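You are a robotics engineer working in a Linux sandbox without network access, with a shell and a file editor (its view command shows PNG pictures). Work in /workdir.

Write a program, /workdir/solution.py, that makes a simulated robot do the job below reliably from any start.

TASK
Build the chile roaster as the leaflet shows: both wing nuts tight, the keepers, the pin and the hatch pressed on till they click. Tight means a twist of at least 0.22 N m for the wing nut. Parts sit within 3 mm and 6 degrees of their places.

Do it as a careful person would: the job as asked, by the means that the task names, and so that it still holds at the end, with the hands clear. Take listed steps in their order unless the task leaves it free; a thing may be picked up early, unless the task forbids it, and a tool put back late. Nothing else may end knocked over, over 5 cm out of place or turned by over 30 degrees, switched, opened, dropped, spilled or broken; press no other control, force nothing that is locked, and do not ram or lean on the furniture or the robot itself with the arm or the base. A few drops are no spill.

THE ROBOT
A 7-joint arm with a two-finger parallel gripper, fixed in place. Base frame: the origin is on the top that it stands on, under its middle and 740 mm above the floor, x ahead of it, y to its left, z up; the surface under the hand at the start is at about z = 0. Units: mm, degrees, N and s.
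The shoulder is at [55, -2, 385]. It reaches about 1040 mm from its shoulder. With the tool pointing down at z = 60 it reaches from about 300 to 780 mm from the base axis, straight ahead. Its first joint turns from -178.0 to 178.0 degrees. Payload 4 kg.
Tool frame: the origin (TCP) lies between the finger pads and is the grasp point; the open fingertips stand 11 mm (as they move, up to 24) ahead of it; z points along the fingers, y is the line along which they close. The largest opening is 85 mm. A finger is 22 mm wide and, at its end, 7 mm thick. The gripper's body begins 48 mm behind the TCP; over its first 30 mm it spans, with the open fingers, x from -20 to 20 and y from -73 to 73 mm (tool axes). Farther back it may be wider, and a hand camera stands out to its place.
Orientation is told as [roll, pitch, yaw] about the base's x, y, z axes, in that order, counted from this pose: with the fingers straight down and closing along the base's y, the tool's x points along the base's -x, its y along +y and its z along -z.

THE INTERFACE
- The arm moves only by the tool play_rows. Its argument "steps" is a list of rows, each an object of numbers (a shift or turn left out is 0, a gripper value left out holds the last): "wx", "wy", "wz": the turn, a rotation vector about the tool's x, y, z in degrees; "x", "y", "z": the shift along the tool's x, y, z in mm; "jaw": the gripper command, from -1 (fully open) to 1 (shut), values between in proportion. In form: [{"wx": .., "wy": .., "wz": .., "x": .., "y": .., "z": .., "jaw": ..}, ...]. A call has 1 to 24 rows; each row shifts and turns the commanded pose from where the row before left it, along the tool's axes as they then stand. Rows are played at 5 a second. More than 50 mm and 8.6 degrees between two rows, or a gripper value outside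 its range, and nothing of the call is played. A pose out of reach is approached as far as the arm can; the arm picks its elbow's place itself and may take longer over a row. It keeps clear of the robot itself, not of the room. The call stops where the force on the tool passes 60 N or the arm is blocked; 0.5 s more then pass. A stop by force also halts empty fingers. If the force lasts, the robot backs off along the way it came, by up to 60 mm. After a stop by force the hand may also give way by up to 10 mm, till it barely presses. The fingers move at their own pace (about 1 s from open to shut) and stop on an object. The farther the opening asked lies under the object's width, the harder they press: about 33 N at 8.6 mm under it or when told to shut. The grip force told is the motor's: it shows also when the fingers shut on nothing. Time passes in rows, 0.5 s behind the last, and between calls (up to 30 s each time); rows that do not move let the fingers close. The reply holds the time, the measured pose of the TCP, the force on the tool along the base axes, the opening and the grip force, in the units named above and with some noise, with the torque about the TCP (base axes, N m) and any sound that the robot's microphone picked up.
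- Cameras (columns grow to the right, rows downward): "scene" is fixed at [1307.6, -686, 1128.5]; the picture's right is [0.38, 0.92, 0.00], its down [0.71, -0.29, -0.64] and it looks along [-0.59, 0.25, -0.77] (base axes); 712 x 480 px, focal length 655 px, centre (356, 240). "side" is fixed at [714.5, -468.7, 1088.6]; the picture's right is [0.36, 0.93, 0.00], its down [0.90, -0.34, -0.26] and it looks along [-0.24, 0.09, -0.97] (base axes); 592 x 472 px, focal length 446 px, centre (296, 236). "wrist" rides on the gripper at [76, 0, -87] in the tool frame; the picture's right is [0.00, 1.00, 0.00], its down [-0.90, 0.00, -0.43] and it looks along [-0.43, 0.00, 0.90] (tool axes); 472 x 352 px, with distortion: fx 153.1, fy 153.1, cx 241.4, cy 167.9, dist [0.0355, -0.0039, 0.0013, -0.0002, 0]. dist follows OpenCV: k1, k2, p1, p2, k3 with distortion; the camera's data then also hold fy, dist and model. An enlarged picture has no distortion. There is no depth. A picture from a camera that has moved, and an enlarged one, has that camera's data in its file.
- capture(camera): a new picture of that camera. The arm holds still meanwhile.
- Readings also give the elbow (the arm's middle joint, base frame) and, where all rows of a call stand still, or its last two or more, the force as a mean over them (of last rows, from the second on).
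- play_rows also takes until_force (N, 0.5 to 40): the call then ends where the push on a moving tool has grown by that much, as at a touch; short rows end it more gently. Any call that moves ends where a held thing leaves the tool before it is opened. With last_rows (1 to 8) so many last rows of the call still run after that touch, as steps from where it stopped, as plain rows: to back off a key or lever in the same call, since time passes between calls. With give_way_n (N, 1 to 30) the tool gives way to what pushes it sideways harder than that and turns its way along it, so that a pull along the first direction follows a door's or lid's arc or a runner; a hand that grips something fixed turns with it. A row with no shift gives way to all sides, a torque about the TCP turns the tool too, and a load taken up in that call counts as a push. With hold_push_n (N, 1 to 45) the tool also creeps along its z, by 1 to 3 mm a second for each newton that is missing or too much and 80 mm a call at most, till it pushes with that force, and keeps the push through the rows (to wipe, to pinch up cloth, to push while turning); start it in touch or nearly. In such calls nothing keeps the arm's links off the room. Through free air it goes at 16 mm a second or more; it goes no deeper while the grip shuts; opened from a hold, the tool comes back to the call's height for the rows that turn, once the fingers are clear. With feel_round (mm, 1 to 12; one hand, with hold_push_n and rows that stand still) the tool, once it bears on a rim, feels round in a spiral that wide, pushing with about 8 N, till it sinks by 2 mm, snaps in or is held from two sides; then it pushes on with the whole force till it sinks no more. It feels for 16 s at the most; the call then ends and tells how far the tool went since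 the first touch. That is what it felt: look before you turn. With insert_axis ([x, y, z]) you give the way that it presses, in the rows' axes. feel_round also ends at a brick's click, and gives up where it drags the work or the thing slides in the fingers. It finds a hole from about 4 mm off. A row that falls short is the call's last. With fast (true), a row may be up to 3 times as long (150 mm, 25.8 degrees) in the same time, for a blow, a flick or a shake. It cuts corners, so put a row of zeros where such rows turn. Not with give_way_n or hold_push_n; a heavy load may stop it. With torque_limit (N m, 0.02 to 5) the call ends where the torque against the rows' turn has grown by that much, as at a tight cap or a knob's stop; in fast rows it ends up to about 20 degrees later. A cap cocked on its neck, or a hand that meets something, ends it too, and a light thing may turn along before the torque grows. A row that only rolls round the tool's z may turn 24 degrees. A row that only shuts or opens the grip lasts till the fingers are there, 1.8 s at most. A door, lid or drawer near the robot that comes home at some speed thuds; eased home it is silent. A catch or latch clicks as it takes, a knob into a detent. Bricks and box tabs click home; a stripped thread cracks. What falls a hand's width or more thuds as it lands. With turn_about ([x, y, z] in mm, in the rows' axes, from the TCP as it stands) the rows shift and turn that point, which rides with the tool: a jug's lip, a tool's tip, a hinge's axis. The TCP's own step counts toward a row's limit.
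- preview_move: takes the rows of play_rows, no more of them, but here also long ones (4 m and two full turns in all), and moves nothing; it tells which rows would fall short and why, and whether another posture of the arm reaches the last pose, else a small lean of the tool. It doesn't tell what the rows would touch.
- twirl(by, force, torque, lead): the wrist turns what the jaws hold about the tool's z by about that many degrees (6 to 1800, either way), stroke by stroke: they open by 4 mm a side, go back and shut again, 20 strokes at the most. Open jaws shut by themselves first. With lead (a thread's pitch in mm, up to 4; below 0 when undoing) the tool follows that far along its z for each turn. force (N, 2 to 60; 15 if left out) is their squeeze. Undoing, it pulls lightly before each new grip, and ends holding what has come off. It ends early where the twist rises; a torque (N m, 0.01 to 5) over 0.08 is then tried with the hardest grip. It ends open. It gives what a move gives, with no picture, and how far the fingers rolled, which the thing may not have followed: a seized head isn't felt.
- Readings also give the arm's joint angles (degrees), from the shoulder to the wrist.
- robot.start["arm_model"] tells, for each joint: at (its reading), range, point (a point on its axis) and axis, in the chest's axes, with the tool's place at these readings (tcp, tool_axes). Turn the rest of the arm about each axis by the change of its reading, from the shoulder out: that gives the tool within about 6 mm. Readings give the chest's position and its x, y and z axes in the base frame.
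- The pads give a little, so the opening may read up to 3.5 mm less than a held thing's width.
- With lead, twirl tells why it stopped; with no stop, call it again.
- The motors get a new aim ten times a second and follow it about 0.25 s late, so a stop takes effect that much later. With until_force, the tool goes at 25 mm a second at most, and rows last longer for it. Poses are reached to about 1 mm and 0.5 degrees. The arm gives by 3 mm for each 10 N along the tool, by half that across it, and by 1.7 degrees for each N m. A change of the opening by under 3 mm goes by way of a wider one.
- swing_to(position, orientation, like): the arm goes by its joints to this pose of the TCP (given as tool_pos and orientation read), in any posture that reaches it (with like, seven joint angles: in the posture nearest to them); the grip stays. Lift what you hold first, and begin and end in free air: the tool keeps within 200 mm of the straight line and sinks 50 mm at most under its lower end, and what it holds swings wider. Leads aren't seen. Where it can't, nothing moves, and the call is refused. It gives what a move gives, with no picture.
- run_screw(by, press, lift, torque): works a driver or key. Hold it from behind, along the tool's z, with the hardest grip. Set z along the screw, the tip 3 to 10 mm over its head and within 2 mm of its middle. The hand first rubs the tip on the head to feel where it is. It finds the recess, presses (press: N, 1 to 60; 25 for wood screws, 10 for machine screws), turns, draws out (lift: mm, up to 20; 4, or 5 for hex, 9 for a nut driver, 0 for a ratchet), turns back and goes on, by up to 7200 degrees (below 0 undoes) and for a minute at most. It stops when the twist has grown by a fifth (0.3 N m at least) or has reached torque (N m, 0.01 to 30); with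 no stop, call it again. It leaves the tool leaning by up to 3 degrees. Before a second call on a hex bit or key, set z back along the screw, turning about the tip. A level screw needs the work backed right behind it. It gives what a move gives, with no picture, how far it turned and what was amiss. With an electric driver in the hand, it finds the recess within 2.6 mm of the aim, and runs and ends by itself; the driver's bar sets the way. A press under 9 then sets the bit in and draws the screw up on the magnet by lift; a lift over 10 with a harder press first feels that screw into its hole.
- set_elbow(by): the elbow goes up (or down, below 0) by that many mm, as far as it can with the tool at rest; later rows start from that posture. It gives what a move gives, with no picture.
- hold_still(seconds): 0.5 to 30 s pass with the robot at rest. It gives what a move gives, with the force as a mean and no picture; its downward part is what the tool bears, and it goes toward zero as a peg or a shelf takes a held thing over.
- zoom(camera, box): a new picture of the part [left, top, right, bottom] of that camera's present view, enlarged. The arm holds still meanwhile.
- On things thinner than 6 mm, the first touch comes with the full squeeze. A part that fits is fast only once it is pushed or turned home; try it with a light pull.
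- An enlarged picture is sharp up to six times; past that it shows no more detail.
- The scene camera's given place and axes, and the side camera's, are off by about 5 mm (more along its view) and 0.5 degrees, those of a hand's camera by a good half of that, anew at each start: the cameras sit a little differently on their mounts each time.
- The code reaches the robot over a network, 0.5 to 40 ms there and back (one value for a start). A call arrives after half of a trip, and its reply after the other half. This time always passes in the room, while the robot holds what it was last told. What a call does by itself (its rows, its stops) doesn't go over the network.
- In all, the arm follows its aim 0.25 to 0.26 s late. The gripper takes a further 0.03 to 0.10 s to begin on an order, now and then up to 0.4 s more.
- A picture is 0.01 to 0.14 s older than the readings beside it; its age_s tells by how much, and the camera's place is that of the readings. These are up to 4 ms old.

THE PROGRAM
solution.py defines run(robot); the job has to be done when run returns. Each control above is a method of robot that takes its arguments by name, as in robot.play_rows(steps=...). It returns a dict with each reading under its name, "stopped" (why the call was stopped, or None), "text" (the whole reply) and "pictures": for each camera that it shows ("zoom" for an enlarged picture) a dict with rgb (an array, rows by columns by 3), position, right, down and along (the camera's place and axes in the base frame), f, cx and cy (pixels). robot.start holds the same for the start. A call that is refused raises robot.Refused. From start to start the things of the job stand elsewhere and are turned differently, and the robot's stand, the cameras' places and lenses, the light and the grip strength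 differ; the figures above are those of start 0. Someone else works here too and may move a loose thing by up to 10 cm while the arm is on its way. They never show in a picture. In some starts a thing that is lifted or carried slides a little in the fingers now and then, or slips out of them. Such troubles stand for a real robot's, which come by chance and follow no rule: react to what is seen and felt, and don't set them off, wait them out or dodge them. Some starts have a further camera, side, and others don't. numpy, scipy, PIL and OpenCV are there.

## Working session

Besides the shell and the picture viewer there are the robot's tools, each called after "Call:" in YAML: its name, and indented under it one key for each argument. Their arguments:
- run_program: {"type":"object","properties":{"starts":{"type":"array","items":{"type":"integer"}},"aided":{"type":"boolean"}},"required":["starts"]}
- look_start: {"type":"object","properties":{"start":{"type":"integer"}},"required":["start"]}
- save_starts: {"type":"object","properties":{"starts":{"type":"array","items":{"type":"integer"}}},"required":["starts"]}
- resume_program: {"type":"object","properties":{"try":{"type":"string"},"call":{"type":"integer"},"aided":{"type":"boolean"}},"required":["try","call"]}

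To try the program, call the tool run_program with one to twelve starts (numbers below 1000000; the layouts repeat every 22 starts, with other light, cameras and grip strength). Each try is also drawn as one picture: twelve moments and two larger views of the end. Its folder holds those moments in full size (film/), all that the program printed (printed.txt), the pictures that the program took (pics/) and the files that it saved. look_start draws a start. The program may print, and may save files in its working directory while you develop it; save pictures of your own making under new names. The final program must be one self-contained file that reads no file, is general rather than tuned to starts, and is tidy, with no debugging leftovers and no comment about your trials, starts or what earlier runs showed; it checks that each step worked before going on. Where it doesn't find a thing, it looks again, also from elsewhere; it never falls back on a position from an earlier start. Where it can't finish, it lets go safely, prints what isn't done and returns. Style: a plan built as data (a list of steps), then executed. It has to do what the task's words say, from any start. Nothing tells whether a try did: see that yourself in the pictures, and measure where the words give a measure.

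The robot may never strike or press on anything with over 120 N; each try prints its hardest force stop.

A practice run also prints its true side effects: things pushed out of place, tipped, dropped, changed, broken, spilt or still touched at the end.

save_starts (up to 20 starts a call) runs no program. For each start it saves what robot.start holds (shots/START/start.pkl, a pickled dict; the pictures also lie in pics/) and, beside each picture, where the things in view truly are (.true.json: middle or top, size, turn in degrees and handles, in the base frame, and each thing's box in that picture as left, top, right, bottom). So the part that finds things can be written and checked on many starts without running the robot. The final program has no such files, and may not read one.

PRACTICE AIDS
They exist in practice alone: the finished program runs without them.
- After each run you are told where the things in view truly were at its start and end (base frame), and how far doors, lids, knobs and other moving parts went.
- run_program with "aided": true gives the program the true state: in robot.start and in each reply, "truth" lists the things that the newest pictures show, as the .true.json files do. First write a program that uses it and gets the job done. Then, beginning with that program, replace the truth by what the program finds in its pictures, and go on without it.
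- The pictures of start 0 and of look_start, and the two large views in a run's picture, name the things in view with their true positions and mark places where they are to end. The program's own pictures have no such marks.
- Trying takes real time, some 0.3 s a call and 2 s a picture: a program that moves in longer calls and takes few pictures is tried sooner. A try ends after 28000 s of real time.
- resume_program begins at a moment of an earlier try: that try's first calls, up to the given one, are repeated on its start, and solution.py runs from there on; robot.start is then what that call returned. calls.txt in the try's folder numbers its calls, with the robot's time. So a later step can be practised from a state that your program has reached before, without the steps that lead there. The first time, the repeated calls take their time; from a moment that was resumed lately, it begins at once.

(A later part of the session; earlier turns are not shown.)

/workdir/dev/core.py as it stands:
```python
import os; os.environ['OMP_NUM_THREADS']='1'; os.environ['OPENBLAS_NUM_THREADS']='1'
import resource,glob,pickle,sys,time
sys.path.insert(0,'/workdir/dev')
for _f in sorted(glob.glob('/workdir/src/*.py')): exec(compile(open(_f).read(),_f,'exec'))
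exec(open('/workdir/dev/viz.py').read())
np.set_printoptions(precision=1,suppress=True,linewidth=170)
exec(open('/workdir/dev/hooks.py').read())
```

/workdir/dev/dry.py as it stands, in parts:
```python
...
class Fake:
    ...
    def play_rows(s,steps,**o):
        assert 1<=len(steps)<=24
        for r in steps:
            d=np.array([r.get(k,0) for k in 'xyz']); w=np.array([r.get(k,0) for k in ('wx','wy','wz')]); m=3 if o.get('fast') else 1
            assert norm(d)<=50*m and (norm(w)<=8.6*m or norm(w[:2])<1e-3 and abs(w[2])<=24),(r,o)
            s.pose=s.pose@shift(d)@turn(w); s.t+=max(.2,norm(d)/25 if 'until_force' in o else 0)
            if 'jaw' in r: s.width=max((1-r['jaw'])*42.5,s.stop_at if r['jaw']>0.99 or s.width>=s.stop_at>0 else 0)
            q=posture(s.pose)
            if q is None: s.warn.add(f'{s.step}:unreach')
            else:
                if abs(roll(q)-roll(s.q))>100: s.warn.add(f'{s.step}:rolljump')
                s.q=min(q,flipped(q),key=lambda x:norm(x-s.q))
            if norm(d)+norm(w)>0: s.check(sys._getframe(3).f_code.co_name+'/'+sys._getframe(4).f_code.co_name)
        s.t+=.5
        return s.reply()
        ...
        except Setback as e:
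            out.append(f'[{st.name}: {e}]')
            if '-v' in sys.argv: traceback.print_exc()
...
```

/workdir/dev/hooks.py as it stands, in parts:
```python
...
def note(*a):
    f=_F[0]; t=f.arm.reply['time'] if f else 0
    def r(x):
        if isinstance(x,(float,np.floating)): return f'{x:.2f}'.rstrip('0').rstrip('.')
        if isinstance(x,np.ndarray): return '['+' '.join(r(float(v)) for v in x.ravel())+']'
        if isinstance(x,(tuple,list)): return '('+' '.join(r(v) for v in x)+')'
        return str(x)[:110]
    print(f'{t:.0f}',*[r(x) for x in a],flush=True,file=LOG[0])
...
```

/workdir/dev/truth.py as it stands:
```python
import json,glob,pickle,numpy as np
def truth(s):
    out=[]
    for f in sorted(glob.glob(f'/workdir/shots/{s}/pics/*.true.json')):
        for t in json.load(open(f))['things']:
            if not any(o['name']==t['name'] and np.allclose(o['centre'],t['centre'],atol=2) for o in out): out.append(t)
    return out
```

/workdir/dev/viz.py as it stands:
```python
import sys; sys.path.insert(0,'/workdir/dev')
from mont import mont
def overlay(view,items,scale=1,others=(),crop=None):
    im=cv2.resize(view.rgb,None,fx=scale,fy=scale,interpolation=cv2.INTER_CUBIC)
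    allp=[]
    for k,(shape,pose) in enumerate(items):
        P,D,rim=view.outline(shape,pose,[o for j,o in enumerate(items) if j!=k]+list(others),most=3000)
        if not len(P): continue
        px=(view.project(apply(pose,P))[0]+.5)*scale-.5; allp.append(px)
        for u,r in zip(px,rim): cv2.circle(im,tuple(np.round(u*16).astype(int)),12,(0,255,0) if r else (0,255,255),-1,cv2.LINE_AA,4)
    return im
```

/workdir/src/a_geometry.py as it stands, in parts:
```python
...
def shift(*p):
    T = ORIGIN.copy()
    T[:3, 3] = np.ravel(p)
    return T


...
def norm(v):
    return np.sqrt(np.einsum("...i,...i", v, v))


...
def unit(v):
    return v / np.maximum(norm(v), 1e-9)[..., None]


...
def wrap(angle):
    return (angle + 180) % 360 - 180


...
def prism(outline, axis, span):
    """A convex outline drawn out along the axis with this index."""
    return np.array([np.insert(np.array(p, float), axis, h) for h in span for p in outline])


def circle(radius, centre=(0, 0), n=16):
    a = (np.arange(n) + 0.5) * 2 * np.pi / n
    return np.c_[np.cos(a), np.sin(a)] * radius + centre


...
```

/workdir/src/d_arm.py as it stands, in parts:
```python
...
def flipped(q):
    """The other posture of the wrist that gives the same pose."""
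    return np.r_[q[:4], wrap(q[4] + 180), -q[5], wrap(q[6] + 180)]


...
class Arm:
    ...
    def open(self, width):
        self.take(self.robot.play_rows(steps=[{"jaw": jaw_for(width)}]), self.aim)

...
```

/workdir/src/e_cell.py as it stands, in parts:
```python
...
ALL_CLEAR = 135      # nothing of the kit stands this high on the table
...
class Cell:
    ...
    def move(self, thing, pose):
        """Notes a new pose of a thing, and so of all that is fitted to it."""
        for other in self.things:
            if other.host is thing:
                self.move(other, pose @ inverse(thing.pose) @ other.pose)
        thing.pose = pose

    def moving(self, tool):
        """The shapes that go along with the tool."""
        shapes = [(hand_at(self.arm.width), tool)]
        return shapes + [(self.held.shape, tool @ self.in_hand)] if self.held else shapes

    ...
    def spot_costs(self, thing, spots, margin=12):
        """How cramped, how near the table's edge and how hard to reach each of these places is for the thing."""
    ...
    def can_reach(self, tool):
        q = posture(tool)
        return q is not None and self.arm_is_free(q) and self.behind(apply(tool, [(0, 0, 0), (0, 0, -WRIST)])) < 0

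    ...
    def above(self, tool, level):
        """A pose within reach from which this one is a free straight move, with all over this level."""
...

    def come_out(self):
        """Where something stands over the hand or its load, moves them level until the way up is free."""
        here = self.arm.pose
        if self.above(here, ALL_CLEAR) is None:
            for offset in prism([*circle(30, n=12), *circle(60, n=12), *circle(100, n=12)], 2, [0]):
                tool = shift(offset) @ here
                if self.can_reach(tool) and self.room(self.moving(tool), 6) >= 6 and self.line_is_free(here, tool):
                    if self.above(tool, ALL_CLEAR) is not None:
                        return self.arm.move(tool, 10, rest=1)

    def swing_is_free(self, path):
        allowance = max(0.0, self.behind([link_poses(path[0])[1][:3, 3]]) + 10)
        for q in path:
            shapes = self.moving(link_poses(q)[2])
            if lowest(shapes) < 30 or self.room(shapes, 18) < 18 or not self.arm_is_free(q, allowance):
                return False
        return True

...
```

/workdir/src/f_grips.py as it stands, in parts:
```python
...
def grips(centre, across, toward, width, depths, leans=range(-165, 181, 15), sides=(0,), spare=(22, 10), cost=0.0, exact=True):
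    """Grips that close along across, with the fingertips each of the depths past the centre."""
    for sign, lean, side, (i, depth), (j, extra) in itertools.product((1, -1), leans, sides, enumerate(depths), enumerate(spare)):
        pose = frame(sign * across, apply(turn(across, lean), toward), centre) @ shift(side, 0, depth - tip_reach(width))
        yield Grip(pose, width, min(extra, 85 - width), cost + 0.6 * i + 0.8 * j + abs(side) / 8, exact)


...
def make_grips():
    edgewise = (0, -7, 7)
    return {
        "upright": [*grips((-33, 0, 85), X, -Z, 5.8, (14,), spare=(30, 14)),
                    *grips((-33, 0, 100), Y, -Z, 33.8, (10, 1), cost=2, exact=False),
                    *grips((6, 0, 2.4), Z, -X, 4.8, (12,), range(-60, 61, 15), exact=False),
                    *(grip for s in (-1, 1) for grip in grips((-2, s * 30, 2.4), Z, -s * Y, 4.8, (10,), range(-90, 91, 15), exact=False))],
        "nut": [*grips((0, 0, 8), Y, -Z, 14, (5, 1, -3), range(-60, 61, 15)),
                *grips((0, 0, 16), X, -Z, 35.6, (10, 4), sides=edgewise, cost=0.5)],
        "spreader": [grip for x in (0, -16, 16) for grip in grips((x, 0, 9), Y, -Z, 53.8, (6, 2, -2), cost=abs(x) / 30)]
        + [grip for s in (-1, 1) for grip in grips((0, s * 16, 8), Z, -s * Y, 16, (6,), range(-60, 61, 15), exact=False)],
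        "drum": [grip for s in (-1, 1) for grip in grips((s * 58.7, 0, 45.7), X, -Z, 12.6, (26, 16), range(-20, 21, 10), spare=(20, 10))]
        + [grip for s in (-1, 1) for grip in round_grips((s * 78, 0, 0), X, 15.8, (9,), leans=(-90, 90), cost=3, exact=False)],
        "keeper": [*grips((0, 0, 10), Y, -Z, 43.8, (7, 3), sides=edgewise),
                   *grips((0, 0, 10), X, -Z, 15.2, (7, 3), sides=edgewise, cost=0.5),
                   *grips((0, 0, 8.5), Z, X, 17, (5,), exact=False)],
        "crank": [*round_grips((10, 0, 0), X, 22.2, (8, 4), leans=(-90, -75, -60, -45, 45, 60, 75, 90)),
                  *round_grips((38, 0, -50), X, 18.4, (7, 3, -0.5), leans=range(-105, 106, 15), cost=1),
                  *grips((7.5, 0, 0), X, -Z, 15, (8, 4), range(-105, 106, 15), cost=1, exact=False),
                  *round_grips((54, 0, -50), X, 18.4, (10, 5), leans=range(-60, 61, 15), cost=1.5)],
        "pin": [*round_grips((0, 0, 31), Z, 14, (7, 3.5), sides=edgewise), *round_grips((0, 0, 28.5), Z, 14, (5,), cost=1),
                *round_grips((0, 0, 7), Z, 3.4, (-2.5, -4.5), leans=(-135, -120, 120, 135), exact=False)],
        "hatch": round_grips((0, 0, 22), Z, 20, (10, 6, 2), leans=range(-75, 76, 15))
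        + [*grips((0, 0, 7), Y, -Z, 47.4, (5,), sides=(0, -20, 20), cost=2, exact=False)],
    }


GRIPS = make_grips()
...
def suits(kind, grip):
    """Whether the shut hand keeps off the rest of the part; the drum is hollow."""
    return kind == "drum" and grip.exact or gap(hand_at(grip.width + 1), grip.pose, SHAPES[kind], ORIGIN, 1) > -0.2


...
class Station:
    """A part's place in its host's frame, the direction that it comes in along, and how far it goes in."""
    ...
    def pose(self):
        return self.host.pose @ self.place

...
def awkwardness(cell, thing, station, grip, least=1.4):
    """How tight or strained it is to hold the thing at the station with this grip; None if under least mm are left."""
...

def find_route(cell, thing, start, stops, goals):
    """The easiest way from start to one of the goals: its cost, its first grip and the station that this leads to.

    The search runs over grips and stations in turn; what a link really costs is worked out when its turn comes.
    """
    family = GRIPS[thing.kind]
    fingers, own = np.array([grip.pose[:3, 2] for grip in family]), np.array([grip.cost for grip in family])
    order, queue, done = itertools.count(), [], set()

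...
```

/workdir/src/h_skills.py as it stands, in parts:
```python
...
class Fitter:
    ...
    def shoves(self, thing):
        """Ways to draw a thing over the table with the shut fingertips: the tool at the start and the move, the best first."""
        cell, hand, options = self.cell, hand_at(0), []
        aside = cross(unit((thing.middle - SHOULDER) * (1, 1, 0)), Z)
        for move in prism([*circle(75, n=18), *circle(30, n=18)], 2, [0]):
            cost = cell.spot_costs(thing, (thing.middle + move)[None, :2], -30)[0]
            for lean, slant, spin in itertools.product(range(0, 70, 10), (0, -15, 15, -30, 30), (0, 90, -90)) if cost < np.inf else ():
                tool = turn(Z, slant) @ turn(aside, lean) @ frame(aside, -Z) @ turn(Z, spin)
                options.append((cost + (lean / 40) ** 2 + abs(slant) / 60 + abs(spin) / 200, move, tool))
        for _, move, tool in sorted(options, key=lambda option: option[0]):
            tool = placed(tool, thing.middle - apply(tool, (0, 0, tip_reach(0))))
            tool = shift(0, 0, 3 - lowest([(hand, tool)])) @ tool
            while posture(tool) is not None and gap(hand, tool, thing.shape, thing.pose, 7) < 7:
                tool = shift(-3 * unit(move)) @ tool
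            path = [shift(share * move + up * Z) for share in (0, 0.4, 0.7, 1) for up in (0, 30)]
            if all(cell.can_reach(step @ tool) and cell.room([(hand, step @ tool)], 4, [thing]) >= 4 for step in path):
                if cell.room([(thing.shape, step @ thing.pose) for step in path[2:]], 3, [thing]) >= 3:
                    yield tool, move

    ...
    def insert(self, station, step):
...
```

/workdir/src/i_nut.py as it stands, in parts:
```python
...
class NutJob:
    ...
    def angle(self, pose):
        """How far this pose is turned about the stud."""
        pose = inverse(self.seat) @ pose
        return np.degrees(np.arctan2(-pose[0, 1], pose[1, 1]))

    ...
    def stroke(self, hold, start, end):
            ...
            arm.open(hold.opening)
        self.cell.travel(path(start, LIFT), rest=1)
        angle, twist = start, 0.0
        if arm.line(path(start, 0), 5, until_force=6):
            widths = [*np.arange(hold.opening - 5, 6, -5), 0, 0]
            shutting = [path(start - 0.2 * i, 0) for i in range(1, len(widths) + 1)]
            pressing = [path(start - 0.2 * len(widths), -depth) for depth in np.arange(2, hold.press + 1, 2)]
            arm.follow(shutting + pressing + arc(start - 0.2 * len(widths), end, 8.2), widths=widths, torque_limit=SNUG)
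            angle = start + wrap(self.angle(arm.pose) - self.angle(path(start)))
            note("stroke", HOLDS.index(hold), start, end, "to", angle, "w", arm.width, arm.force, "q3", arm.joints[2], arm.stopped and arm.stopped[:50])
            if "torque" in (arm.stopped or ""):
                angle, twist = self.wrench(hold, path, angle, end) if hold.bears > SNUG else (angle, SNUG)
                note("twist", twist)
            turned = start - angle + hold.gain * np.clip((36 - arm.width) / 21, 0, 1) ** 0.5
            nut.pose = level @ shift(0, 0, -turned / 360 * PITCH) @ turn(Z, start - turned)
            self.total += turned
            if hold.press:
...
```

View /tmp/m.jpg

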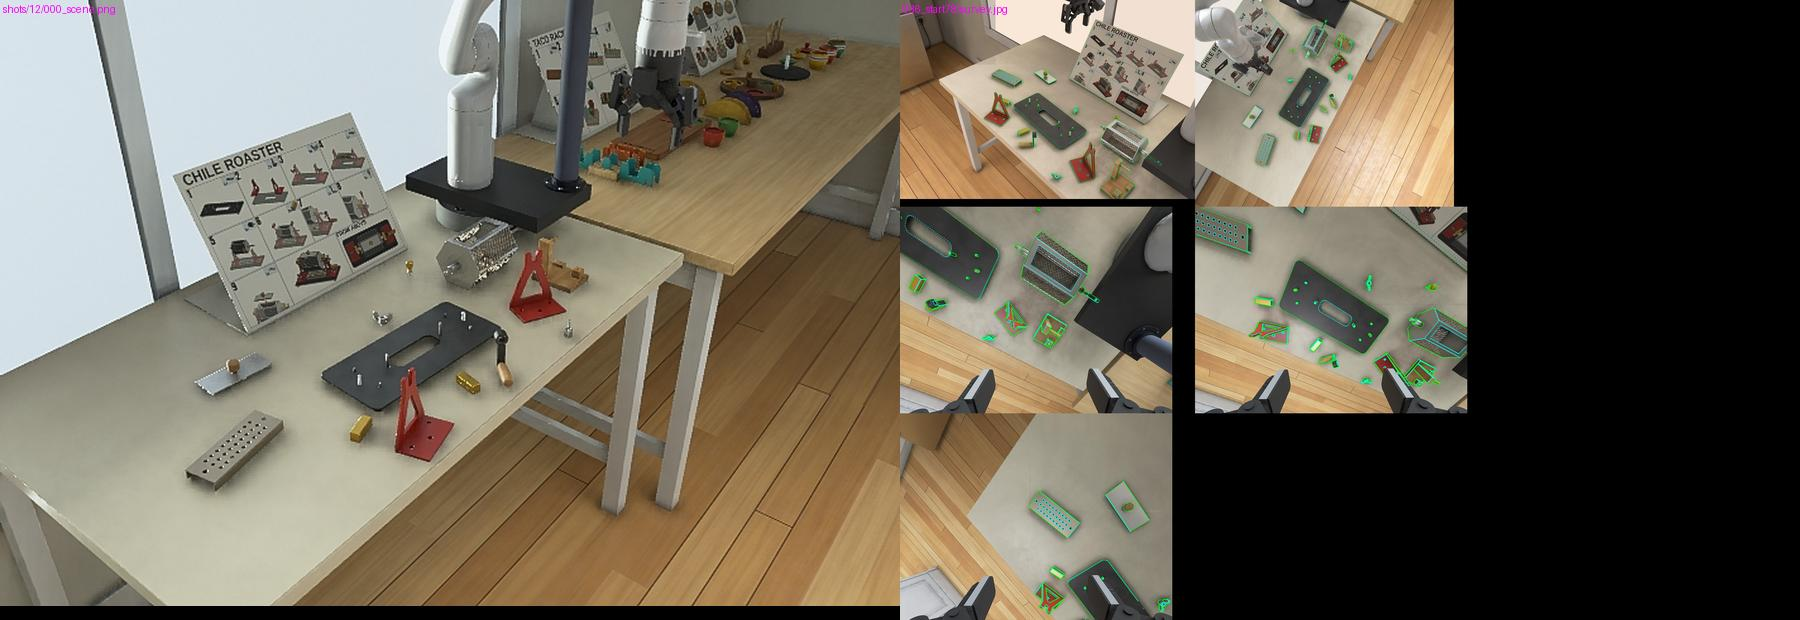

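```bash
cd /workdir && python - <<'E'
import sys; sys.path.insert(0,'dev'); from ed import *
cut('src/e_cell.py','    def come_out','    def swing_is_free','''    def come_out(self):
        """Where something stands over the hand or its load, moves them level until the way up is free."""
        here, options = self.arm.pose, []
        if self.above(here, ALL_CLEAR) is not None:
            return
        for offset in prism([point for radius in (30, 55, 80) for point in circle(radius, n=18)], 2, [0]):
            path = [shift(share * offset) @ here for share in np.linspace(0.15, 1, 7)]
            room = self.room([shape for tool in path for shape in self.moving(tool)], 8)
            if room > 2.5 and self.can_reach(path[-1]):
                options.append((norm(offset) / 40 - room, path[-1]))
        for _, tool in sorted(options, key=lambda option: option[0]):
            if self.above(tool, ALL_CLEAR) is not None:
                return self.arm.move(tool, 10, rest=1)

''')
E
(python dev/dry.py 16 0 1 2 3 4 5 6 7 8 -n > /tmp/d1.txt 2>&1 &  python dev/dry.py 12 9 10 11 13 14 15 17 18 19 -n > /tmp/d2.txt 2>&1; wait); cat /tmp/d1.txt /tmp/d2.txt
```

```text
16 err3.6crank upr:0>0 upr:0>0 nut:0>0 1.9/half:C--ttppPPHCC(10s) nut:30>30 1.2/half:CCCttTTTTTTT(15s) spr:0>0 dru:0>0 kee:0>0 kee:0>0 cra:11>2,30>61,33>45(13s) pin:0>0 hat:30>30 sim 492 crank:unreach
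0 err1.5drum upr:0>0 upr:15>15,0>0 nut:0>0 1.2/half:CCCCttTPPHTT(13s) nut:0>0 2.0/half:CCCCttTTTTTT(14s) spr:0>0 dru:0>0 kee:0>0 [right keeper: no grip leads the keeper to its place](25s) cra:0>0 pin:60>30,45>45(9s) hat:0>0 sim 457
1 err1.4holder upr:0>0 upr:0>0 nut:0>0 1.9/half:CCCtttTTTTTC(13s) nut:0>0 1.9/half:CCCtttTTTTTT(14s) spr:shove40/2,30>30,0>0 dru:0>0 kee:0>0 kee:15>15 cra:15>15 pin:0>0 hat:0>0 sim 479 tightening_the_right_wing_nut:rolljump
2 err1.2crank upr:0>0 upr:0>0 nut:0>0 1.9/half:CCCttTTTTTTC(13s) nut:0>0 1.2/half:CCCttTTTTTTT(12s) spr:0>0 dru:0>0 kee:0>0 kee:0>0 cra:15>15 pin:45>45,30>60 hat:0>0 sim 470
3 err1.0hatch upr:0>0 upr:45>45 nut:0>0 1.9/half:CCCttTTTTTTC(12s) nut:0>0 1.9/half:CCCttTTTTTTT(13s) spr:0>0 dru:0>0 kee:0>0 kee:0>0 cra:15>15 pin:0>0 hat:0>0 sim 477 tightening_the_right_wing_nut:nutjob/<module>:touch tightening_the_right_wing_nut:rolljump tightening_the_right_wing_nut:unreach
4 err2.1keeper upr:0>0 upr:0>0 nut:0>0 1.9/half:CC-tttTPPHHC(10s) nut:0>0 1.9/half:CCCttTTTTTTT(14s) spr:30>30,0>0 dru:0>0 kee:0>0 kee:15>15 cra:9>2,30>61,55>64(22s) pin:0>0 hat:15>15 sim 526 tightening_the_right_wing_nut:rolljump
5 err1.1nut upr:0>0 upr:15>15 nut:0>0 1.9/half:CCCttTTTTTTC(14s) nut:0>0 1.2/half:CCCttTTTTTTT(14s) spr:45>45,0>0 dru:0>0 kee:0>0 kee:0>0 cra:15>15 pin:30>60 hat:0>0 sim 459
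6 err2.2keeper upr:0>0 upr:30>30 nut:0>0 1.9/half:CC-tttpPPHCC(9s) nut:0>0 1.2/half:CCCttTTTTTTT(13s) spr:15>15 dru:0>0 kee:0>0 kee:0>0 cra:0>0 pin:0>0 hat:15>15 sim 429
7 err1.4keeper upr:0>0 upr:0>0 nut:0>0 1.2/half:CCCttTTTTTTT(13s) nut:0>0 2.0/half:CCCttTTPPHTC(11s) spr:0>0 dru:20>20 kee:0>0 kee:30>30 cra:2>2,30>61,33>45(9s) pin:0>0 hat:0>0 sim 508 crank:unreach
8 err1.7keeper upr:0>0 upr:0>0 nut:0>0 1.2/half:CCCttTTTTTTT(13s) nut:0>0,0>0 1.9/half:CCCtttTPPHTC(12s) spr:15>15 dru:0>0 kee:0>0 kee:0>0 cra:15>15 pin:0>0 hat:0>0 sim 460
12 err1.8hatch upr:0>0 upr:0>0 nut:0>0 1.9/half:CCCtttTTPHHC(13s) nut:0>0 1.9/half:CCCttTTTTTTT(15s) spr:30>30,0>0 dru:0>0 kee:15>15 kee:15>15 cra:15>15 pin:0>0 hat:0>0 sim 464
9 err1.5crank upr:0>0 upr:45>45 nut:0>0 1.9/half:CC-tttTPPHHC(11s) nut:0>0 1.9/half:CCCttTTTTTTT(17s) spr:15>15 dru:0>0 kee:0>0 kee:0>0 cra:30>30 pin:15>15 hat:0>0 sim 489
10 err2.3hatch upr:0>0 upr:15>15 nut:0>0 1.9/half:CCCttTTTTTTT(14s) nut:0>0 1.2/half:CCCttTTTTTTT(15s) spr:0>0 dru:0>0 kee:0>0 kee:0>0 cra:15>15 pin:15>15 hat:0>0 sim 459
11 err1.4keeper upr:0>0 upr:15>15 nut:0>0 1.9/half:CCCttTTTTTTT(15s) nut:15>15 1.9/half:CCCttTTTTTTT(15s) spr:0>0 dru:0>0 kee:0>0 kee:1>0 cra:2>2,30>61,33>45 pin:0>0 hat:0>0 sim 507
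13 err1.4nut upr:0>0 upr:0>0 nut:0>0 1.2/half:CCCttTTTTTTT(10s) nut:0>0 2.0/half:CCCtttTPPHTC(13s) spr:15>15 dru:20>20 kee:0>0 kee:0>0 cra:29>64 pin:0>0 hat:15>15 sim 425
14 err1.7crank upr:0>0 upr:15>15 nut:0>0 1.9/half:CCCttTTTPHHC(13s) nut:0>0 1.2/half:CCCttTTTTTTT(13s) [flame spreader: shoves](11s) dru:0>0 kee:0>0 kee:0>0 cra:15>15 pin:0>0 hat:0>0 sim 458
15 err1.2keeper upr:0>0 upr:30>30 nut:0>0 2.0/half:CC--ttpPPHHC(11s) nut:0>0 1.9/half:CCCttTTTTTTT(14s) spr:0>0 dru:0>0 kee:0>0 kee:0>0 cra:15>15 pin:45>45 hat:15>15 sim 453
17 err1.3crank upr:0>0 upr:0>0 nut:0>0 1.9/half:CC-tttTPPHHC(11s) nut:0>0 1.2/half:CCCttTTTTTTT(14s) spr:30>30,0>0 dru:0>0 kee:0>0 kee:0>0 cra:2>2,30>61,33>45(10s) pin:0>0 hat:15>15 sim 534 crank:rolljump
18 err1.3crank upr:0>0 upr:30>30 nut:0>0 1.9/half:C--tttpPPHCC(10s) nut:0>0 -17.4/half:CCCttTTTTTTT(23s) spr:15>15 dru:0>0 kee:0>0 kee:0>0 cra:15>15 pin:15>15 hat:0>0 sim 783 tightening_the_right_wing_nut:nutjob/<module>:touch tightening_the_right_wing_nut:rolljump tightening_the_right_wing_nut:unreach
19 err1.1hatch upr:0>0 upr:0>0 nut:0>0 1.9/half:CCCttTTTTTTC(13s) nut:0>0 1.9/half:CCCttTTTTTTT(16s) spr:15>15 dru:0>0 kee:0>0 kee:0>0 cra:0>0 pin:45>45 hat:0>0 sim 456
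```

```bash
cd /workdir && python - <<'E'
import sys; sys.path.insert(0,'dev'); from ed import *
sub('src/i_nut.py','angle = start + wrap(self.angle(arm.pose) - self.angle(path(start)))','angle = start - 120 + wrap(self.angle(arm.pose) - self.angle(path(start)) + 120)')
sub('dev/dry.py',"out.append(f'[{st.name}: {e}]')","out.append(f'[{st.name}: {e} {r.routes}]')")
sub('dev/dry.py',"s.warn.add(f'{s.step}:rolljump')","s.warn.add(f'{s.step}:rolljump'); note('ROLLJUMP',s.q,q)")
sub('dev/dry.py',"if q is None: s.warn.add(f'{s.step}:unreach')","if q is None: s.warn.add(f'{s.step}:unreach'); note('UNREACH',s.q,s.pose[:3,3])")
E
python dev/dry.py 14 7 -v | grep -E "TOUCH|ROLLJ|UNREACH|err" | cut -c1-350 & python dev/dry.py 3 1 -n -v | grep -E "TOUCH|ROLLJ|UNREACH|err|stroke" | cut -c1-200 > /tmp/a.txt; wait; head -70 /tmp/a.txt
```

```text
14 err1.7crank upr:0>0 upr:15>15 nut:0>0 nut:0>0 [flame spreader: shoves ['shove40/17', 'shove20/17', 'shove10/163', 'shove20/17', 'shove10/163', 'shove20/17', 'shove10/163']](11s) dru:0>0 kee:0>0 kee:0>0 cra:15>15 pin:0>0 hat:0>0 sim 351
297 UNREACH [-21.93 70.63 0 141.96 -14.13 -92.23 -22.42] [490.25 -255.95 141.45]
297 UNREACH [-21.93 70.63 0 141.96 -14.13 -92.23 -22.42] [497.12 -260.04 174.62]
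297 UNREACH [-21.93 70.63 0 141.96 -14.13 -92.23 -22.42] [504 -264.13 207.79]
7 err1.4keeper upr:0>0 upr:0>0 nut:0>0 nut:0>0 spr:0>0 dru:20>20 kee:0>0 kee:30>30 cra:2>2,30>61,33>45(10s) pin:0>0 hat:0>0 sim 403 crank:unreach
98 stroke 27 10 -92 to -92 w 3 [0 0 0] q3 -0 None
110 stroke 46 88 24 to 24 w 14 [0 0 0] q3 -0 None
120 stroke 27 -19 -92 to -92 w 3 [0 0 0] q3 -0 None
133 stroke 46 88 24 to 24 w 14 [0 0 0] q3 0 None
143 stroke 27 -19 -92 to -92 w 3 [0 0 0] q3 0 None
181 stroke 0 10 -92 to -92 w 3 [0 0 0] q3 0 None
198 stroke 0 88 -92 to -92 w 3 [0 0 0] q3 0 None
215 stroke 0 88 -92 to -92 w 3 [0 0 0] q3 0 None
3 err1.0hatch upr:0>0 upr:45>45 nut:0>0 1.9/half:CCCttTTTTTTC(14s) nut:0>0 1.2/half:CCCttTTTTTTT(13s) spr:0>0 dru:0>0 kee:0>0 kee:0>0 cra:15>15 pin:0>0 hat:0>0 sim 444
87 stroke 27 10 -92 to -92 w 3 [0 0 0] q3 -0 None
99 stroke 46 88 24 to 24 w 14 [0 0 0] q3 -0 None
110 stroke 27 -19 -92 to -92 w 3 [0 0 0] q3 0 None
122 stroke 46 88 24 to 24 w 14 [0 0 0] q3 0 None
132 stroke 27 -19 -92 to -92 w 3 [0 0 0] q3 -0 None
173 stroke 0 10 -92 to -92 w 3 [0 0 0] q3 0 None
186 stroke 19 88 24 to 24 w 14 [0 0 0] q3 0 None
196 stroke 0 -19 -92 to -92 w 3 [0 0 0] q3 -0 None
196 ROLLJUMP [60.89 66.34 -0 81.22 -155.61 -68.29 20.09] [60.89 66.34 -0 81.22 24.39 68.29 -159.91]
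197 ROLLJUMP [60.89 66.34 -0 81.22 -155.61 -68.29 20.09] [60.89 65.12 0 81.64 24.26 69.01 -159.56]
197 ROLLJUMP [60.89 65.12 0 81.64 -155.74 -69.01 20.44] [60.89 63.92 -0 82.01 24.13 69.77 -159.2]
197 ROLLJUMP [60.89 63.92 -0 82.01 -155.87 -69.77 20.8] [60.89 63.92 -0 82.01 24.13 69.77 -159.2]
197 ROLLJUMP [60.89 63.92 -0 82.01 -155.87 -69.77 20.8] [60.35 55.45 0 96.96 27.6 51.65 -154.13]
209 stroke 19 88 24 to 24 w 14 [0 0 0] q3 -0 None
219 stroke 0 -19 -92 to -92 w 3 [0 0 0] q3 -0 None
219 ROLLJUMP [60.89 66.39 -0 81.2 -155.61 -68.26 20.07] [60.89 66.39 -0 81.2 24.39 68.26 -159.93]
220 ROLLJUMP [60.89 66.39 -0 81.2 -155.61 -68.26 20.07] [60.89 65.18 -0 81.62 24.26 68.98 -159.58]
220 ROLLJUMP [60.89 65.18 -0 81.62 -155.74 -68.98 20.42] [60.89 63.98 0 81.99 24.14 69.74 -159.22]
220 ROLLJUMP [60.89 63.98 0 81.99 -155.86 -69.74 20.78] [60.89 63.98 0 81.99 24.14 69.74 -159.22]
220 ROLLJUMP [60.89 63.98 0 81.99 -155.86 -69.74 20.78] [60.35 55.52 0 96.95 27.62 51.61 -154.16]
1 err1.4holder upr:0>0 upr:0>0 nut:0>0 1.9/half:CCCtttTTTTTC(11s) nut:0>0 1.9/half:CCCtttTTTTTT(11s) spr:shove40/2,30>30,0>0 dru:0>0 kee:0>0 kee:15>15 cra:15>15 pin:0>0 hat:0>0 sim 479 tightening_the_Traceback (most recent call last):
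  File "/workdir/dev/dry.py", line 90, in <module>
    else: raise Setback('shoves')
          ^^^^^^^^^^^^^^^^^^^^^^^
Setback: shoves
```

```bash
cd /workdir && python - <<'E'
import sys; sys.path.insert(0,'dev'); from ed import *
sub('src/h_skills.py','''        for move in prism([*circle(75, n=18), *circle(30, n=18)], 2, [0]):
            cost = cell.spot_costs(thing, (thing.middle + move)[None, :2], -30)[0]
''','''        for move in prism([point for radius in (30, 75, 130) for point in circle(radius, n=18)], 2, [0]):
            cost = cell.spot_costs(thing, (thing.middle + move)[None, :2], -30)[0]
            if cost < np.inf and not can_grip(cell, thing, shift(move - 10 * unit(move)) @ thing.pose):
                cost += 5
''')
sub('src/f_grips.py','''def find_route(''','''def can_grip(cell, thing, pose):
    """Whether an easy grip would take the thing at this pose."""
    station = Station(cell.one("stand"), pose, stroke=6)
    easy = [grip for grip in GRIPS[thing.kind] if grip.cost < 1.5 and grip.pose[:3, 2] @ pose[2, :3] < -0.7]
    return any(suits(thing.kind, grip) and awkwardness(cell, thing, station, grip) is not None for grip in easy)


def find_route(''')
sub('src/f_grips.py','''        + [grip for s in (-1, 1) for grip in grips((0, s * 16, 8), Z''','''        + [grip for x in (-52, 52) for grip in grips((x, 0, 9), Y, -Z, 53.8, (6, 2, -2), range(-45, 46, 15), cost=1, exact=False)]
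        + [grip for s in (-1, 1) for grip in grips((0, s * 16, 8), Z''')
sub('dev/dry.py',"                s.q=min(q,flipped(q),key=lambda x:norm(x-s.q))\n","                if norm(q-s.q)>100: note('JUMP',s.q,q,sys._getframe(2).f_code.co_name,sys._getframe(3).f_code.co_name)\n                s.q=min(q,flipped(q),key=lambda x:norm(x-s.q))\n")
E
python dev/dry.py 14  -v | grep -E "TOUCH|ROLLJ|UNREACH|err" | cut -c1-350 & python dev/dry.py 1 -n -v | grep -E "TOUCH|JUMP|UNREACH|err|stroke" | cut -c1-200 > /tmp/a.txt; wait; head -12 /tmp/a.txt; tail -1 /tmp/a.txt
```

```text
14 err1.7crank upr:0>0 upr:15>15 nut:0>0 nut:0>0 spr:shove40/17,shove20/18,0>0(10s) dru:0>0 kee:0>0 kee:0>0 cra:15>15 pin:0>0 hat:0>0 sim 345
87 stroke 27 10 -92 to -92 w 3 [0 0 0] q3 -0 None
99 stroke 46 88 24 to 24 w 14 [0 0 0] q3 -0 None
110 stroke 27 -19 -92 to -92 w 3 [0 0 0] q3 0 None
122 stroke 46 88 24 to 24 w 14 [0 0 0] q3 0 None
132 stroke 27 -19 -92 to -92 w 3 [0 0 0] q3 -0 None
173 stroke 0 10 -92 to -92 w 3 [0 0 0] q3 0 None
179 JUMP [45.05 42.08 0 129.15 57.26 2.95 -81.69] [44.36 42.87 -0 131 -32.51 -5.68 14.25] line move
179 JUMP [44.36 42.87 -0 131 147.49 5.68 -165.75] [43.26 44.01 -0 132.81 -14.89 -11.95 3.2] line move
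179 JUMP [43.26 44.01 -0 132.81 165.11 11.95 -176.8] [43.26 44.01 -0 132.81 -14.89 -11.95 3.2] line move
180 JUMP [43.26 44.01 -0 132.81 165.11 11.95 -176.8] [43.26 44.79 0 132.77 -14.04 -12.67 2.32] line stroke
180 JUMP [43.26 44.79 0 132.77 165.96 12.67 -177.68] [43.26 45.56 0 132.73 -13.29 -13.38 1.55] line stroke
180 JUMP [43.26 45.56 0 132.73 166.71 13.38 -178.45] [43.26 46.34 -0 132.67 -12.62 -14.09 0.87] line stroke
1 err1.4holder upr:0>0 upr:0>0 nut:0>0 1.9/half:CCCtttTTTTTC(14s) nut:0>0 1.9/half:CCCtttTTTTTT(14s) spr:shove40/2,30>30,0>0 dru:0>0 kee:0>0 kee:15>15 cra:15>15 pin:0>0 hat:0>0 sim 479 tightening_the_
```

```bash
cd /workdir && cat > solution.py <<'E'
exec(open('/workdir/dev/core.py').read())
keep_views=lambda v:None
PLAN[:]=[s for s in PLAN if not isinstance(s,Tighten)]
E
```

```text
(no output)
```

Call:
run_program:
  starts: [89,90,91,93,95,96,100]

```text
start 89: the program ran to its end; ended at 866 s after 696 calls; force stops 0; side effects: none; picture: runs/038_start89/film.png
truly, at the start (base frame, mm): roaster base middle [484.0, 278.0, 19.0], turned 10.0 degrees; roaster upright middle [-22.0, 427.0, 56.0], turned -172.0 degrees; roaster upright middle [452.0, 464.0, 56.0], turned -27.0 degrees; flame spreader middle [771.0, 443.0, 8.0], turned 147.0 degrees; mesh drum middle [145.0, 292.0, 46.0], turned -178.0 degrees; crank middle [293.0, 458.0, 35.0], turned -115.0 degrees; wing nut middle [402.0, 558.0, 11.0], turned 78.0 degrees; axle keeper middle [363.0, 493.0, 9.0], turned 133.0 degrees; wing nut middle [174.0, 416.0, 11.0], turned -49.0 degrees; axle keeper middle [571.0, 449.0, 9.0], turned -44.0 degrees; drum hatch middle [725.0, 265.0, 15.0], turned 115.0 degrees; linch pin middle [335.0, 517.0, 19.0],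 turned 116.0 degrees; chile roaster leaflet middle [453.0, 34.0, 133.0], turned 176.0 degrees; crank holder middle [95.0, 440.0, 46.0], turned 180.0 degrees
truly, at the end (base frame, mm): roaster base middle [484.0, 278.0, 19.0], turned 10.0 degrees; roaster upright middle [367.0, 258.0, 70.0], turned -170.0 degrees; roaster upright middle [601.0, 298.0, 70.0], turned 10.0 degrees; flame spreader middle [485.0, 278.0, 22.0], turned -170.0 degrees; mesh drum middle [468.0, 275.0, 110.0], turned -171.0 degrees; crank middle [350.0, 255.0, 84.0], turned -170.0 degrees; wing nut middle [608.0, 299.0, 36.0], turned 20.0 degrees; axle keeper middle [392.0, 262.0, 129.0], turned 10.0 degrees; wing nut middle [360.0, 256.0, 36.0], turned 19.0 degrees; axle keeper middle [576.0, 293.0, 129.0], turned -170.0 degrees; drum hatch middle [485.0, 279.0, 166.0], turned -171.0 degrees; linch pin middle [358.0, 257.0, 119.0], turned 17.0 degrees; chile roaster leaflet middle [453.0, 34.0, 133.0], turned 176.0 degrees
flame spreader: no grip leads the spreader to its place
flame spreader: no grip leads the spreader to its place
flame spreader: no grip leads the spreader to its place
flame spreader: no grip leads the spreader to its place
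crank: the crank has slid too far in the fingers
crank: the crank has slid too far in the fingers
crank: the crank doesn't sit right
crank: the crank doesn't sit right
The roaster is built.

start 90: the program ran to its end; ended at 955 s after 700 calls; force stops 0; side effects: none; picture: runs/038_start90/film.png
truly, at the start (base frame, mm): roaster base middle [393.0, 393.0, 19.0], turned -179.0 degrees; roaster upright middle [161.0, 454.0, 56.0], turned -46.0 degrees; roaster upright middle [658.0, 414.0, 56.0], turned 90.0 degrees; flame spreader middle [697.0, 323.0, 8.0], turned -167.0 degrees; mesh drum middle [81.0, 272.0, 46.0], turned 176.0 degrees; crank middle [-30.0, 518.0, 35.0], turned -61.0 degrees; wing nut middle [503.0, 289.0, 11.0], turned -13.0 degrees; axle keeper middle [296.0, 270.0, 9.0], turned -177.0 degrees; wing nut middle [332.0, 251.0, 11.0], turned 91.0 degrees; axle keeper middle [356.0, 522.0, 9.0], turned -145.0 degrees; drum hatch middle [713.0, 173.0, 15.0], turned 22.0 degrees; linch pin middle [261.0, 473.0, 19.0], turned 37.0 degrees; crank holder middle [45.0, 440.0, 46.0], turned 180.0 degrees
truly, at the end (base frame, mm): 
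crank: the crank doesn't sit right
linch pin: a move was stopped (stopped in row 3: the held thing left the tool; the commanded pose is now the measured one)
linch pin: the pin slipped out
linch pin: a move was stopped (stopped in row 3: the held thing left the tool; the commanded pose is now the measured one)
linch pin: the pin slipped out
linch pin: a move was stopped (stopped in row 3: the held thing left the tool; the commanded pose is now the measured one)
linch pin: the pin slipped out
linch pin: the pin slipped out
linch pin: the pin slipped out
Not done: linch pin, hatch

start 91: the program ran to its end; ended at 539 s after 346 calls; force stops 0; side effects: none; picture: runs/038_start91/film.png
truly, at the start (base frame, mm): roaster base middle [445.0, 370.0, 19.0], turned 176.0 degrees; roaster upright middle [205.0, 427.0, 56.0], turned -117.0 degrees; roaster upright middle [778.0, 337.0, 56.0], turned 58.0 degrees; flame spreader middle [667.0, 268.0, 8.0], turned 81.0 degrees; mesh drum middle [118.0, 262.0, 46.0], turned 179.0 degrees; crank middle [36.0, 483.0, 35.0], turned -68.0 degrees; wing nut middle [553.0, 205.0, 11.0], turned 108.0 degrees; axle keeper middle [544.0, 480.0, 9.0], turned -96.0 degrees; wing nut middle [327.0, 484.0, 11.0], turned 43.0 degrees; axle keeper middle [405.0, 181.0, 9.0], turned 64.0 degrees; drum hatch middle [772.0, 80.0, 15.0], turned 173.0 degrees; linch pin middle [220.0, 501.0, 19.0], turned -158.0 degrees; chile roaster leaflet middle [443.0, 2.0, 133.0], turned 179.0 degrees
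truly, at the end (base frame, mm): roaster base middle [445.0, 370.0, 19.0], turned 175.0 degrees; roaster upright middle [563.0, 360.0, 70.0], turned -5.0 degrees; roaster upright middle [328.0, 379.0, 70.0], turned 175.0 degrees; flame spreader middle [446.0, 370.0, 22.0], turned -5.0 degrees; mesh drum middle [429.0, 371.0, 110.0], turned 175.0 degrees; crank middle [310.0, 380.0, 84.0], turned 175.0 degrees; wing nut middle [571.0, 360.0, 36.0], turned 3.0 degrees; axle keeper middle [353.0, 377.0, 129.0], turned -5.0 degrees; wing nut middle [319.0, 380.0, 36.0], turned 172.0 degrees; axle keeper middle [538.0, 362.0, 129.0], turned -5.0 degrees; drum hatch middle [446.0, 371.0, 166.0], turned -4.0 degrees; linch pin middle [318.0, 380.0, 119.0], turned 58.0 degrees; chile roaster leaflet middle [443.0, 2.0, 133.0], turned 179.0 degrees; crank holder middle [95.0, 390.0, 46.0], turned 180.0 degrees
The roaster is built.

start 93: the program ran to its end; ended at 571 s after 399 calls; force stops 0; side effects: roaster pin on the floor; roaster drum is still touched; picture: runs/038_start93/film.png
truly, at the start (base frame, mm): roaster base middle [390.0, 385.0, 19.0], turned 180.0 degrees; roaster upright middle [417.0, 247.0, 56.0], turned -76.0 degrees; roaster upright middle [573.0, 502.0, 56.0], turned 85.0 degrees; flame spreader middle [766.0, 372.0, 8.0], turned -32.0 degrees; mesh drum middle [70.0, 271.0, 46.0], turned -171.0 degrees; crank middle [-19.0, 502.0, 35.0], turned -67.0 degrees; wing nut middle [325.0, 278.0, 11.0], turned 60.0 degrees; axle keeper middle [161.0, 433.0, 9.0], turned -26.0 degrees; wing nut middle [656.0, 305.0, 11.0], turned 102.0 degrees; axle keeper middle [630.0, 400.0, 9.0], turned -61.0 degrees; drum hatch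 middle [549.0, 235.0, 15.0], turned -73.0 degrees; linch pin middle [381.0, 468.0, 7.0], turned 23.0 degrees; crank holder middle [45.0, 440.0, 46.0], turned 180.0 degrees
truly, at the end (base frame, mm): roaster base middle [390.0, 384.0, 19.0], turned 180.0 degrees; roaster upright middle [272.0, 384.0, 70.0], turned 180.0 degrees; roaster upright middle [509.0, 384.0, 70.0], turned 0.0 degrees; flame spreader middle [389.0, 384.0, 22.0], turned 0.0 degrees; mesh drum middle [375.0, 384.0, 130.0], turned 180.0 degrees; crank middle [258.0, 384.0, 123.0], turned -180.0 degrees; wing nut middle [264.0, 385.0, 36.0], turned -171.0 degrees; axle keeper middle [295.0, 490.0, 9.0], turned -174.0 degrees; wing nut middle [516.0, 384.0, 36.0], turned 9.0 degrees; axle keeper middle [484.0, 384.0, 129.0], turned -1.0 degrees; drum hatch middle [549.0, 235.0, 15.0], turned -73.0 degrees; linch pin middle [146.0, 571.0, -733.0], turned -42.0 degrees; crank holder middle [45.0, 440.0, 46.0], turned 180.0 degrees; chile roaster leaflet middle [457.0, 40.0, 133.0], turned -175.0 degrees
right wing nut: the fingers missed the nut
linch pin: the pin doesn't go in
linch pin: there is no free way for the arm
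linch pin: there is no free way for the arm
linch pin: there is no free way for the arm
linch pin: there is no free way for the arm
linch pin: there is no free way for the arm
linch pin: there is no free way for the arm
linch pin: there is no free way for the arm
Not done: linch pin, hatch

start 95: the program ran to its end; ended at 643 s after 410 calls; force stops 0; side effects: none; picture: runs/038_start95/film.png
truly, at the start (base frame, mm): roaster base middle [513.0, -39.0, 19.0], turned 135.0 degrees; roaster upright middle [487.0, 209.0, 56.0], turned 9.0 degrees; roaster upright middle [665.0, -29.0, 56.0], turned -133.0 degrees; flame spreader middle [613.0, -318.0, 8.0], turned -130.0 degrees; mesh drum middle [208.0, 106.0, 46.0], turned 126.0 degrees; crank middle [423.0, 208.0, 10.0], turned -69.0 degrees; wing nut middle [617.0, 59.0, 11.0], turned -52.0 degrees; axle keeper middle [324.0, -51.0, 9.0], turned -119.0 degrees; wing nut middle [361.0, -143.0, 11.0], turned -170.0 degrees; axle keeper middle [829.0, -240.0, 9.0], turned 43.0 degrees; drum hatch middle [471.0, -202.0, 15.0], turned 49.0 degrees; linch pin middle [366.0, 292.0, 19.0], turned 83.0 degrees; chile roaster leaflet middle [309.0, -288.0, 133.0], turned 135.0 degrees
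truly, at the end (base frame, mm): roaster base middle [512.0, -37.0, 19.0], turned 135.0 degrees; roaster upright middle [429.0, 46.0, 70.0], turned 135.0 degrees; roaster upright middle [596.0, -121.0, 70.0], turned -45.0 degrees; flame spreader middle [513.0, -38.0, 22.0], turned 135.0 degrees; mesh drum middle [501.0, -26.0, 110.0], turned 135.0 degrees; crank middle [418.0, 58.0, 84.0], turned 135.0 degrees; wing nut middle [602.0, -126.0, 36.0], turned -34.0 degrees; axle keeper middle [579.0, -103.0, 129.0], turned 135.0 degrees; wing nut middle [423.0, 51.0, 36.0], turned -35.0 degrees; axle keeper middle [447.0, 28.0, 129.0], turned -45.0 degrees; drum hatch middle [514.0, -38.0, 166.0], turned -45.0 degrees; linch pin middle [422.0, 53.0, 119.0], turned 20.0 degrees; chile roaster leaflet middle [309.0, -288.0, 133.0], turned 135.0 degrees; crank holder middle [313.0, 206.0, 46.0], turned 159.0 degrees
right wing nut: a swing was stopped (the held thing left the tool; the commanded pose is now the measured one)
The roaster is built.

start 96: the program ran to its end; ended at 526 s after 345 calls; force stops 0; side effects: none; picture: runs/038_start96/film.png
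truly, at the start (base frame, mm): roaster base middle [440.0, 285.0, 19.0], turned 180.0 degrees; roaster upright middle [208.0, 396.0, 56.0], turned -155.0 degrees; roaster upright middle [617.0, 420.0, 56.0], turned 178.0 degrees; flame spreader middle [767.0, 349.0, 8.0], turned 173.0 degrees; mesh drum middle [262.0, 134.0, 46.0], turned 0.0 degrees; crank middle [28.0, 313.0, 35.0], turned 87.0 degrees; wing nut middle [201.0, 219.0, 11.0], turned 179.0 degrees; axle keeper middle [494.0, 459.0, 9.0], turned -121.0 degrees; wing nut middle [383.0, 447.0, 11.0], turned 151.0 degrees; axle keeper middle [303.0, 432.0, 9.0], turned -76.0 degrees; drum hatch middle [692.0, 203.0, 15.0], turned 162.0 degrees; linch pin middle [128.0, 329.0, 19.0], turned 64.0 degrees; chile roaster leaflet middle [541.0, -64.0, 133.0], turned -171.0 degrees
truly, at the end (base frame, mm): roaster base middle [439.0, 285.0, 19.0], turned 180.0 degrees; roaster upright middle [558.0, 285.0, 70.0], turned 0.0 degrees; roaster upright middle [321.0, 285.0, 70.0], turned 180.0 degrees; flame spreader middle [440.0, 286.0, 22.0], turned 180.0 degrees; mesh drum middle [423.0, 286.0, 110.0], turned 180.0 degrees; crank middle [302.0, 285.0, 84.0], turned -180.0 degrees; wing nut middle [313.0, 286.0, 36.0], turned -170.0 degrees; axle keeper middle [533.0, 285.0, 129.0], turned 180.0 degrees; wing nut middle [565.0, 284.0, 36.0], turned 10.0 degrees; axle keeper middle [346.0, 285.0, 129.0], turned 179.0 degrees; drum hatch middle [440.0, 288.0, 166.0], turned 0.0 degrees; linch pin middle [311.0, 286.0, 119.0], turned -39.0 degrees; chile roaster leaflet middle [541.0, -64.0, 133.0], turned -171.0 degrees; crank holder middle [102.0, 386.0, 46.0], turned 175.0 degrees
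The roaster is built.

start 100: the program ran to its end; ended at 1138 s after 836 calls; force stops 0; side effects: none; picture: runs/038_start100/film.png
truly, at the start (base frame, mm): roaster base middle [521.0, 237.0, 19.0], turned 177.0 degrees; roaster upright middle [268.0, 319.0, 56.0], turned 65.0 degrees; roaster upright middle [671.0, 385.0, 56.0], turned 105.0 degrees; flame spreader middle [865.0, 191.0, 8.0], turned -170.0 degrees; mesh drum middle [208.0, 147.0, 46.0], turned -179.0 degrees; crank middle [472.0, 387.0, 35.0], turned 49.0 degrees; wing nut middle [303.0, 406.0, 11.0], turned -151.0 degrees; axle keeper middle [532.0, 359.0, 9.0], turned -13.0 degrees; wing nut middle [476.0, 123.0, 11.0], turned 119.0 degrees; axle keeper middle [722.0, 303.0, 9.0], turned 108.0 degrees; drum hatch middle [747.0, 42.0, 15.0], turned 175.0 degrees; linch pin middle [323.0, 55.0, 19.0], turned 169.0 degrees; crank holder middle [145.0, 290.0, 46.0], turned 180.0 degrees
truly, at the end (base frame, mm): roaster base middle [520.0, 237.0, 19.0], turned 177.0 degrees; roaster upright middle [639.0, 231.0, 70.0], turned -3.0 degrees; roaster upright middle [402.0, 244.0, 70.0], turned 177.0 degrees; flame spreader middle [520.0, 237.0, 22.0], turned -3.0 degrees; mesh drum middle [504.0, 238.0, 110.0], turned 176.0 degrees; crank middle [387.0, 247.0, 84.0], turned 176.0 degrees; wing nut middle [395.0, 244.0, 36.0], turned -172.0 degrees; axle keeper middle [614.0, 232.0, 129.0], turned 177.0 degrees; wing nut middle [646.0, 230.0, 36.0], turned 7.0 degrees; axle keeper middle [427.0, 243.0, 129.0], turned 176.0 degrees; drum hatch middle [521.0, 233.0, 165.0], turned -3.0 degrees; linch pin middle [392.0, 244.0, 119.0], turned 75.0 degrees;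 chile roaster leaflet middle [444.0, -124.0, 133.0], turned 179.0 degrees; crank holder middle [145.0, 290.0, 46.0], turned 180.0 degrees
right wing nut: the nut has slid too far in the fingers
right wing nut: the nut has slid too far in the fingers
crank: the crank doesn't go in
crank: the crank has slid too far in the fingers
crank: the crank has slid too far in the fingers
crank: the crank isn't where it was
crank: the crank doesn't sit right
crank: the crank doesn't go in
crank: the crank isn't where it was
The roaster is built.
```

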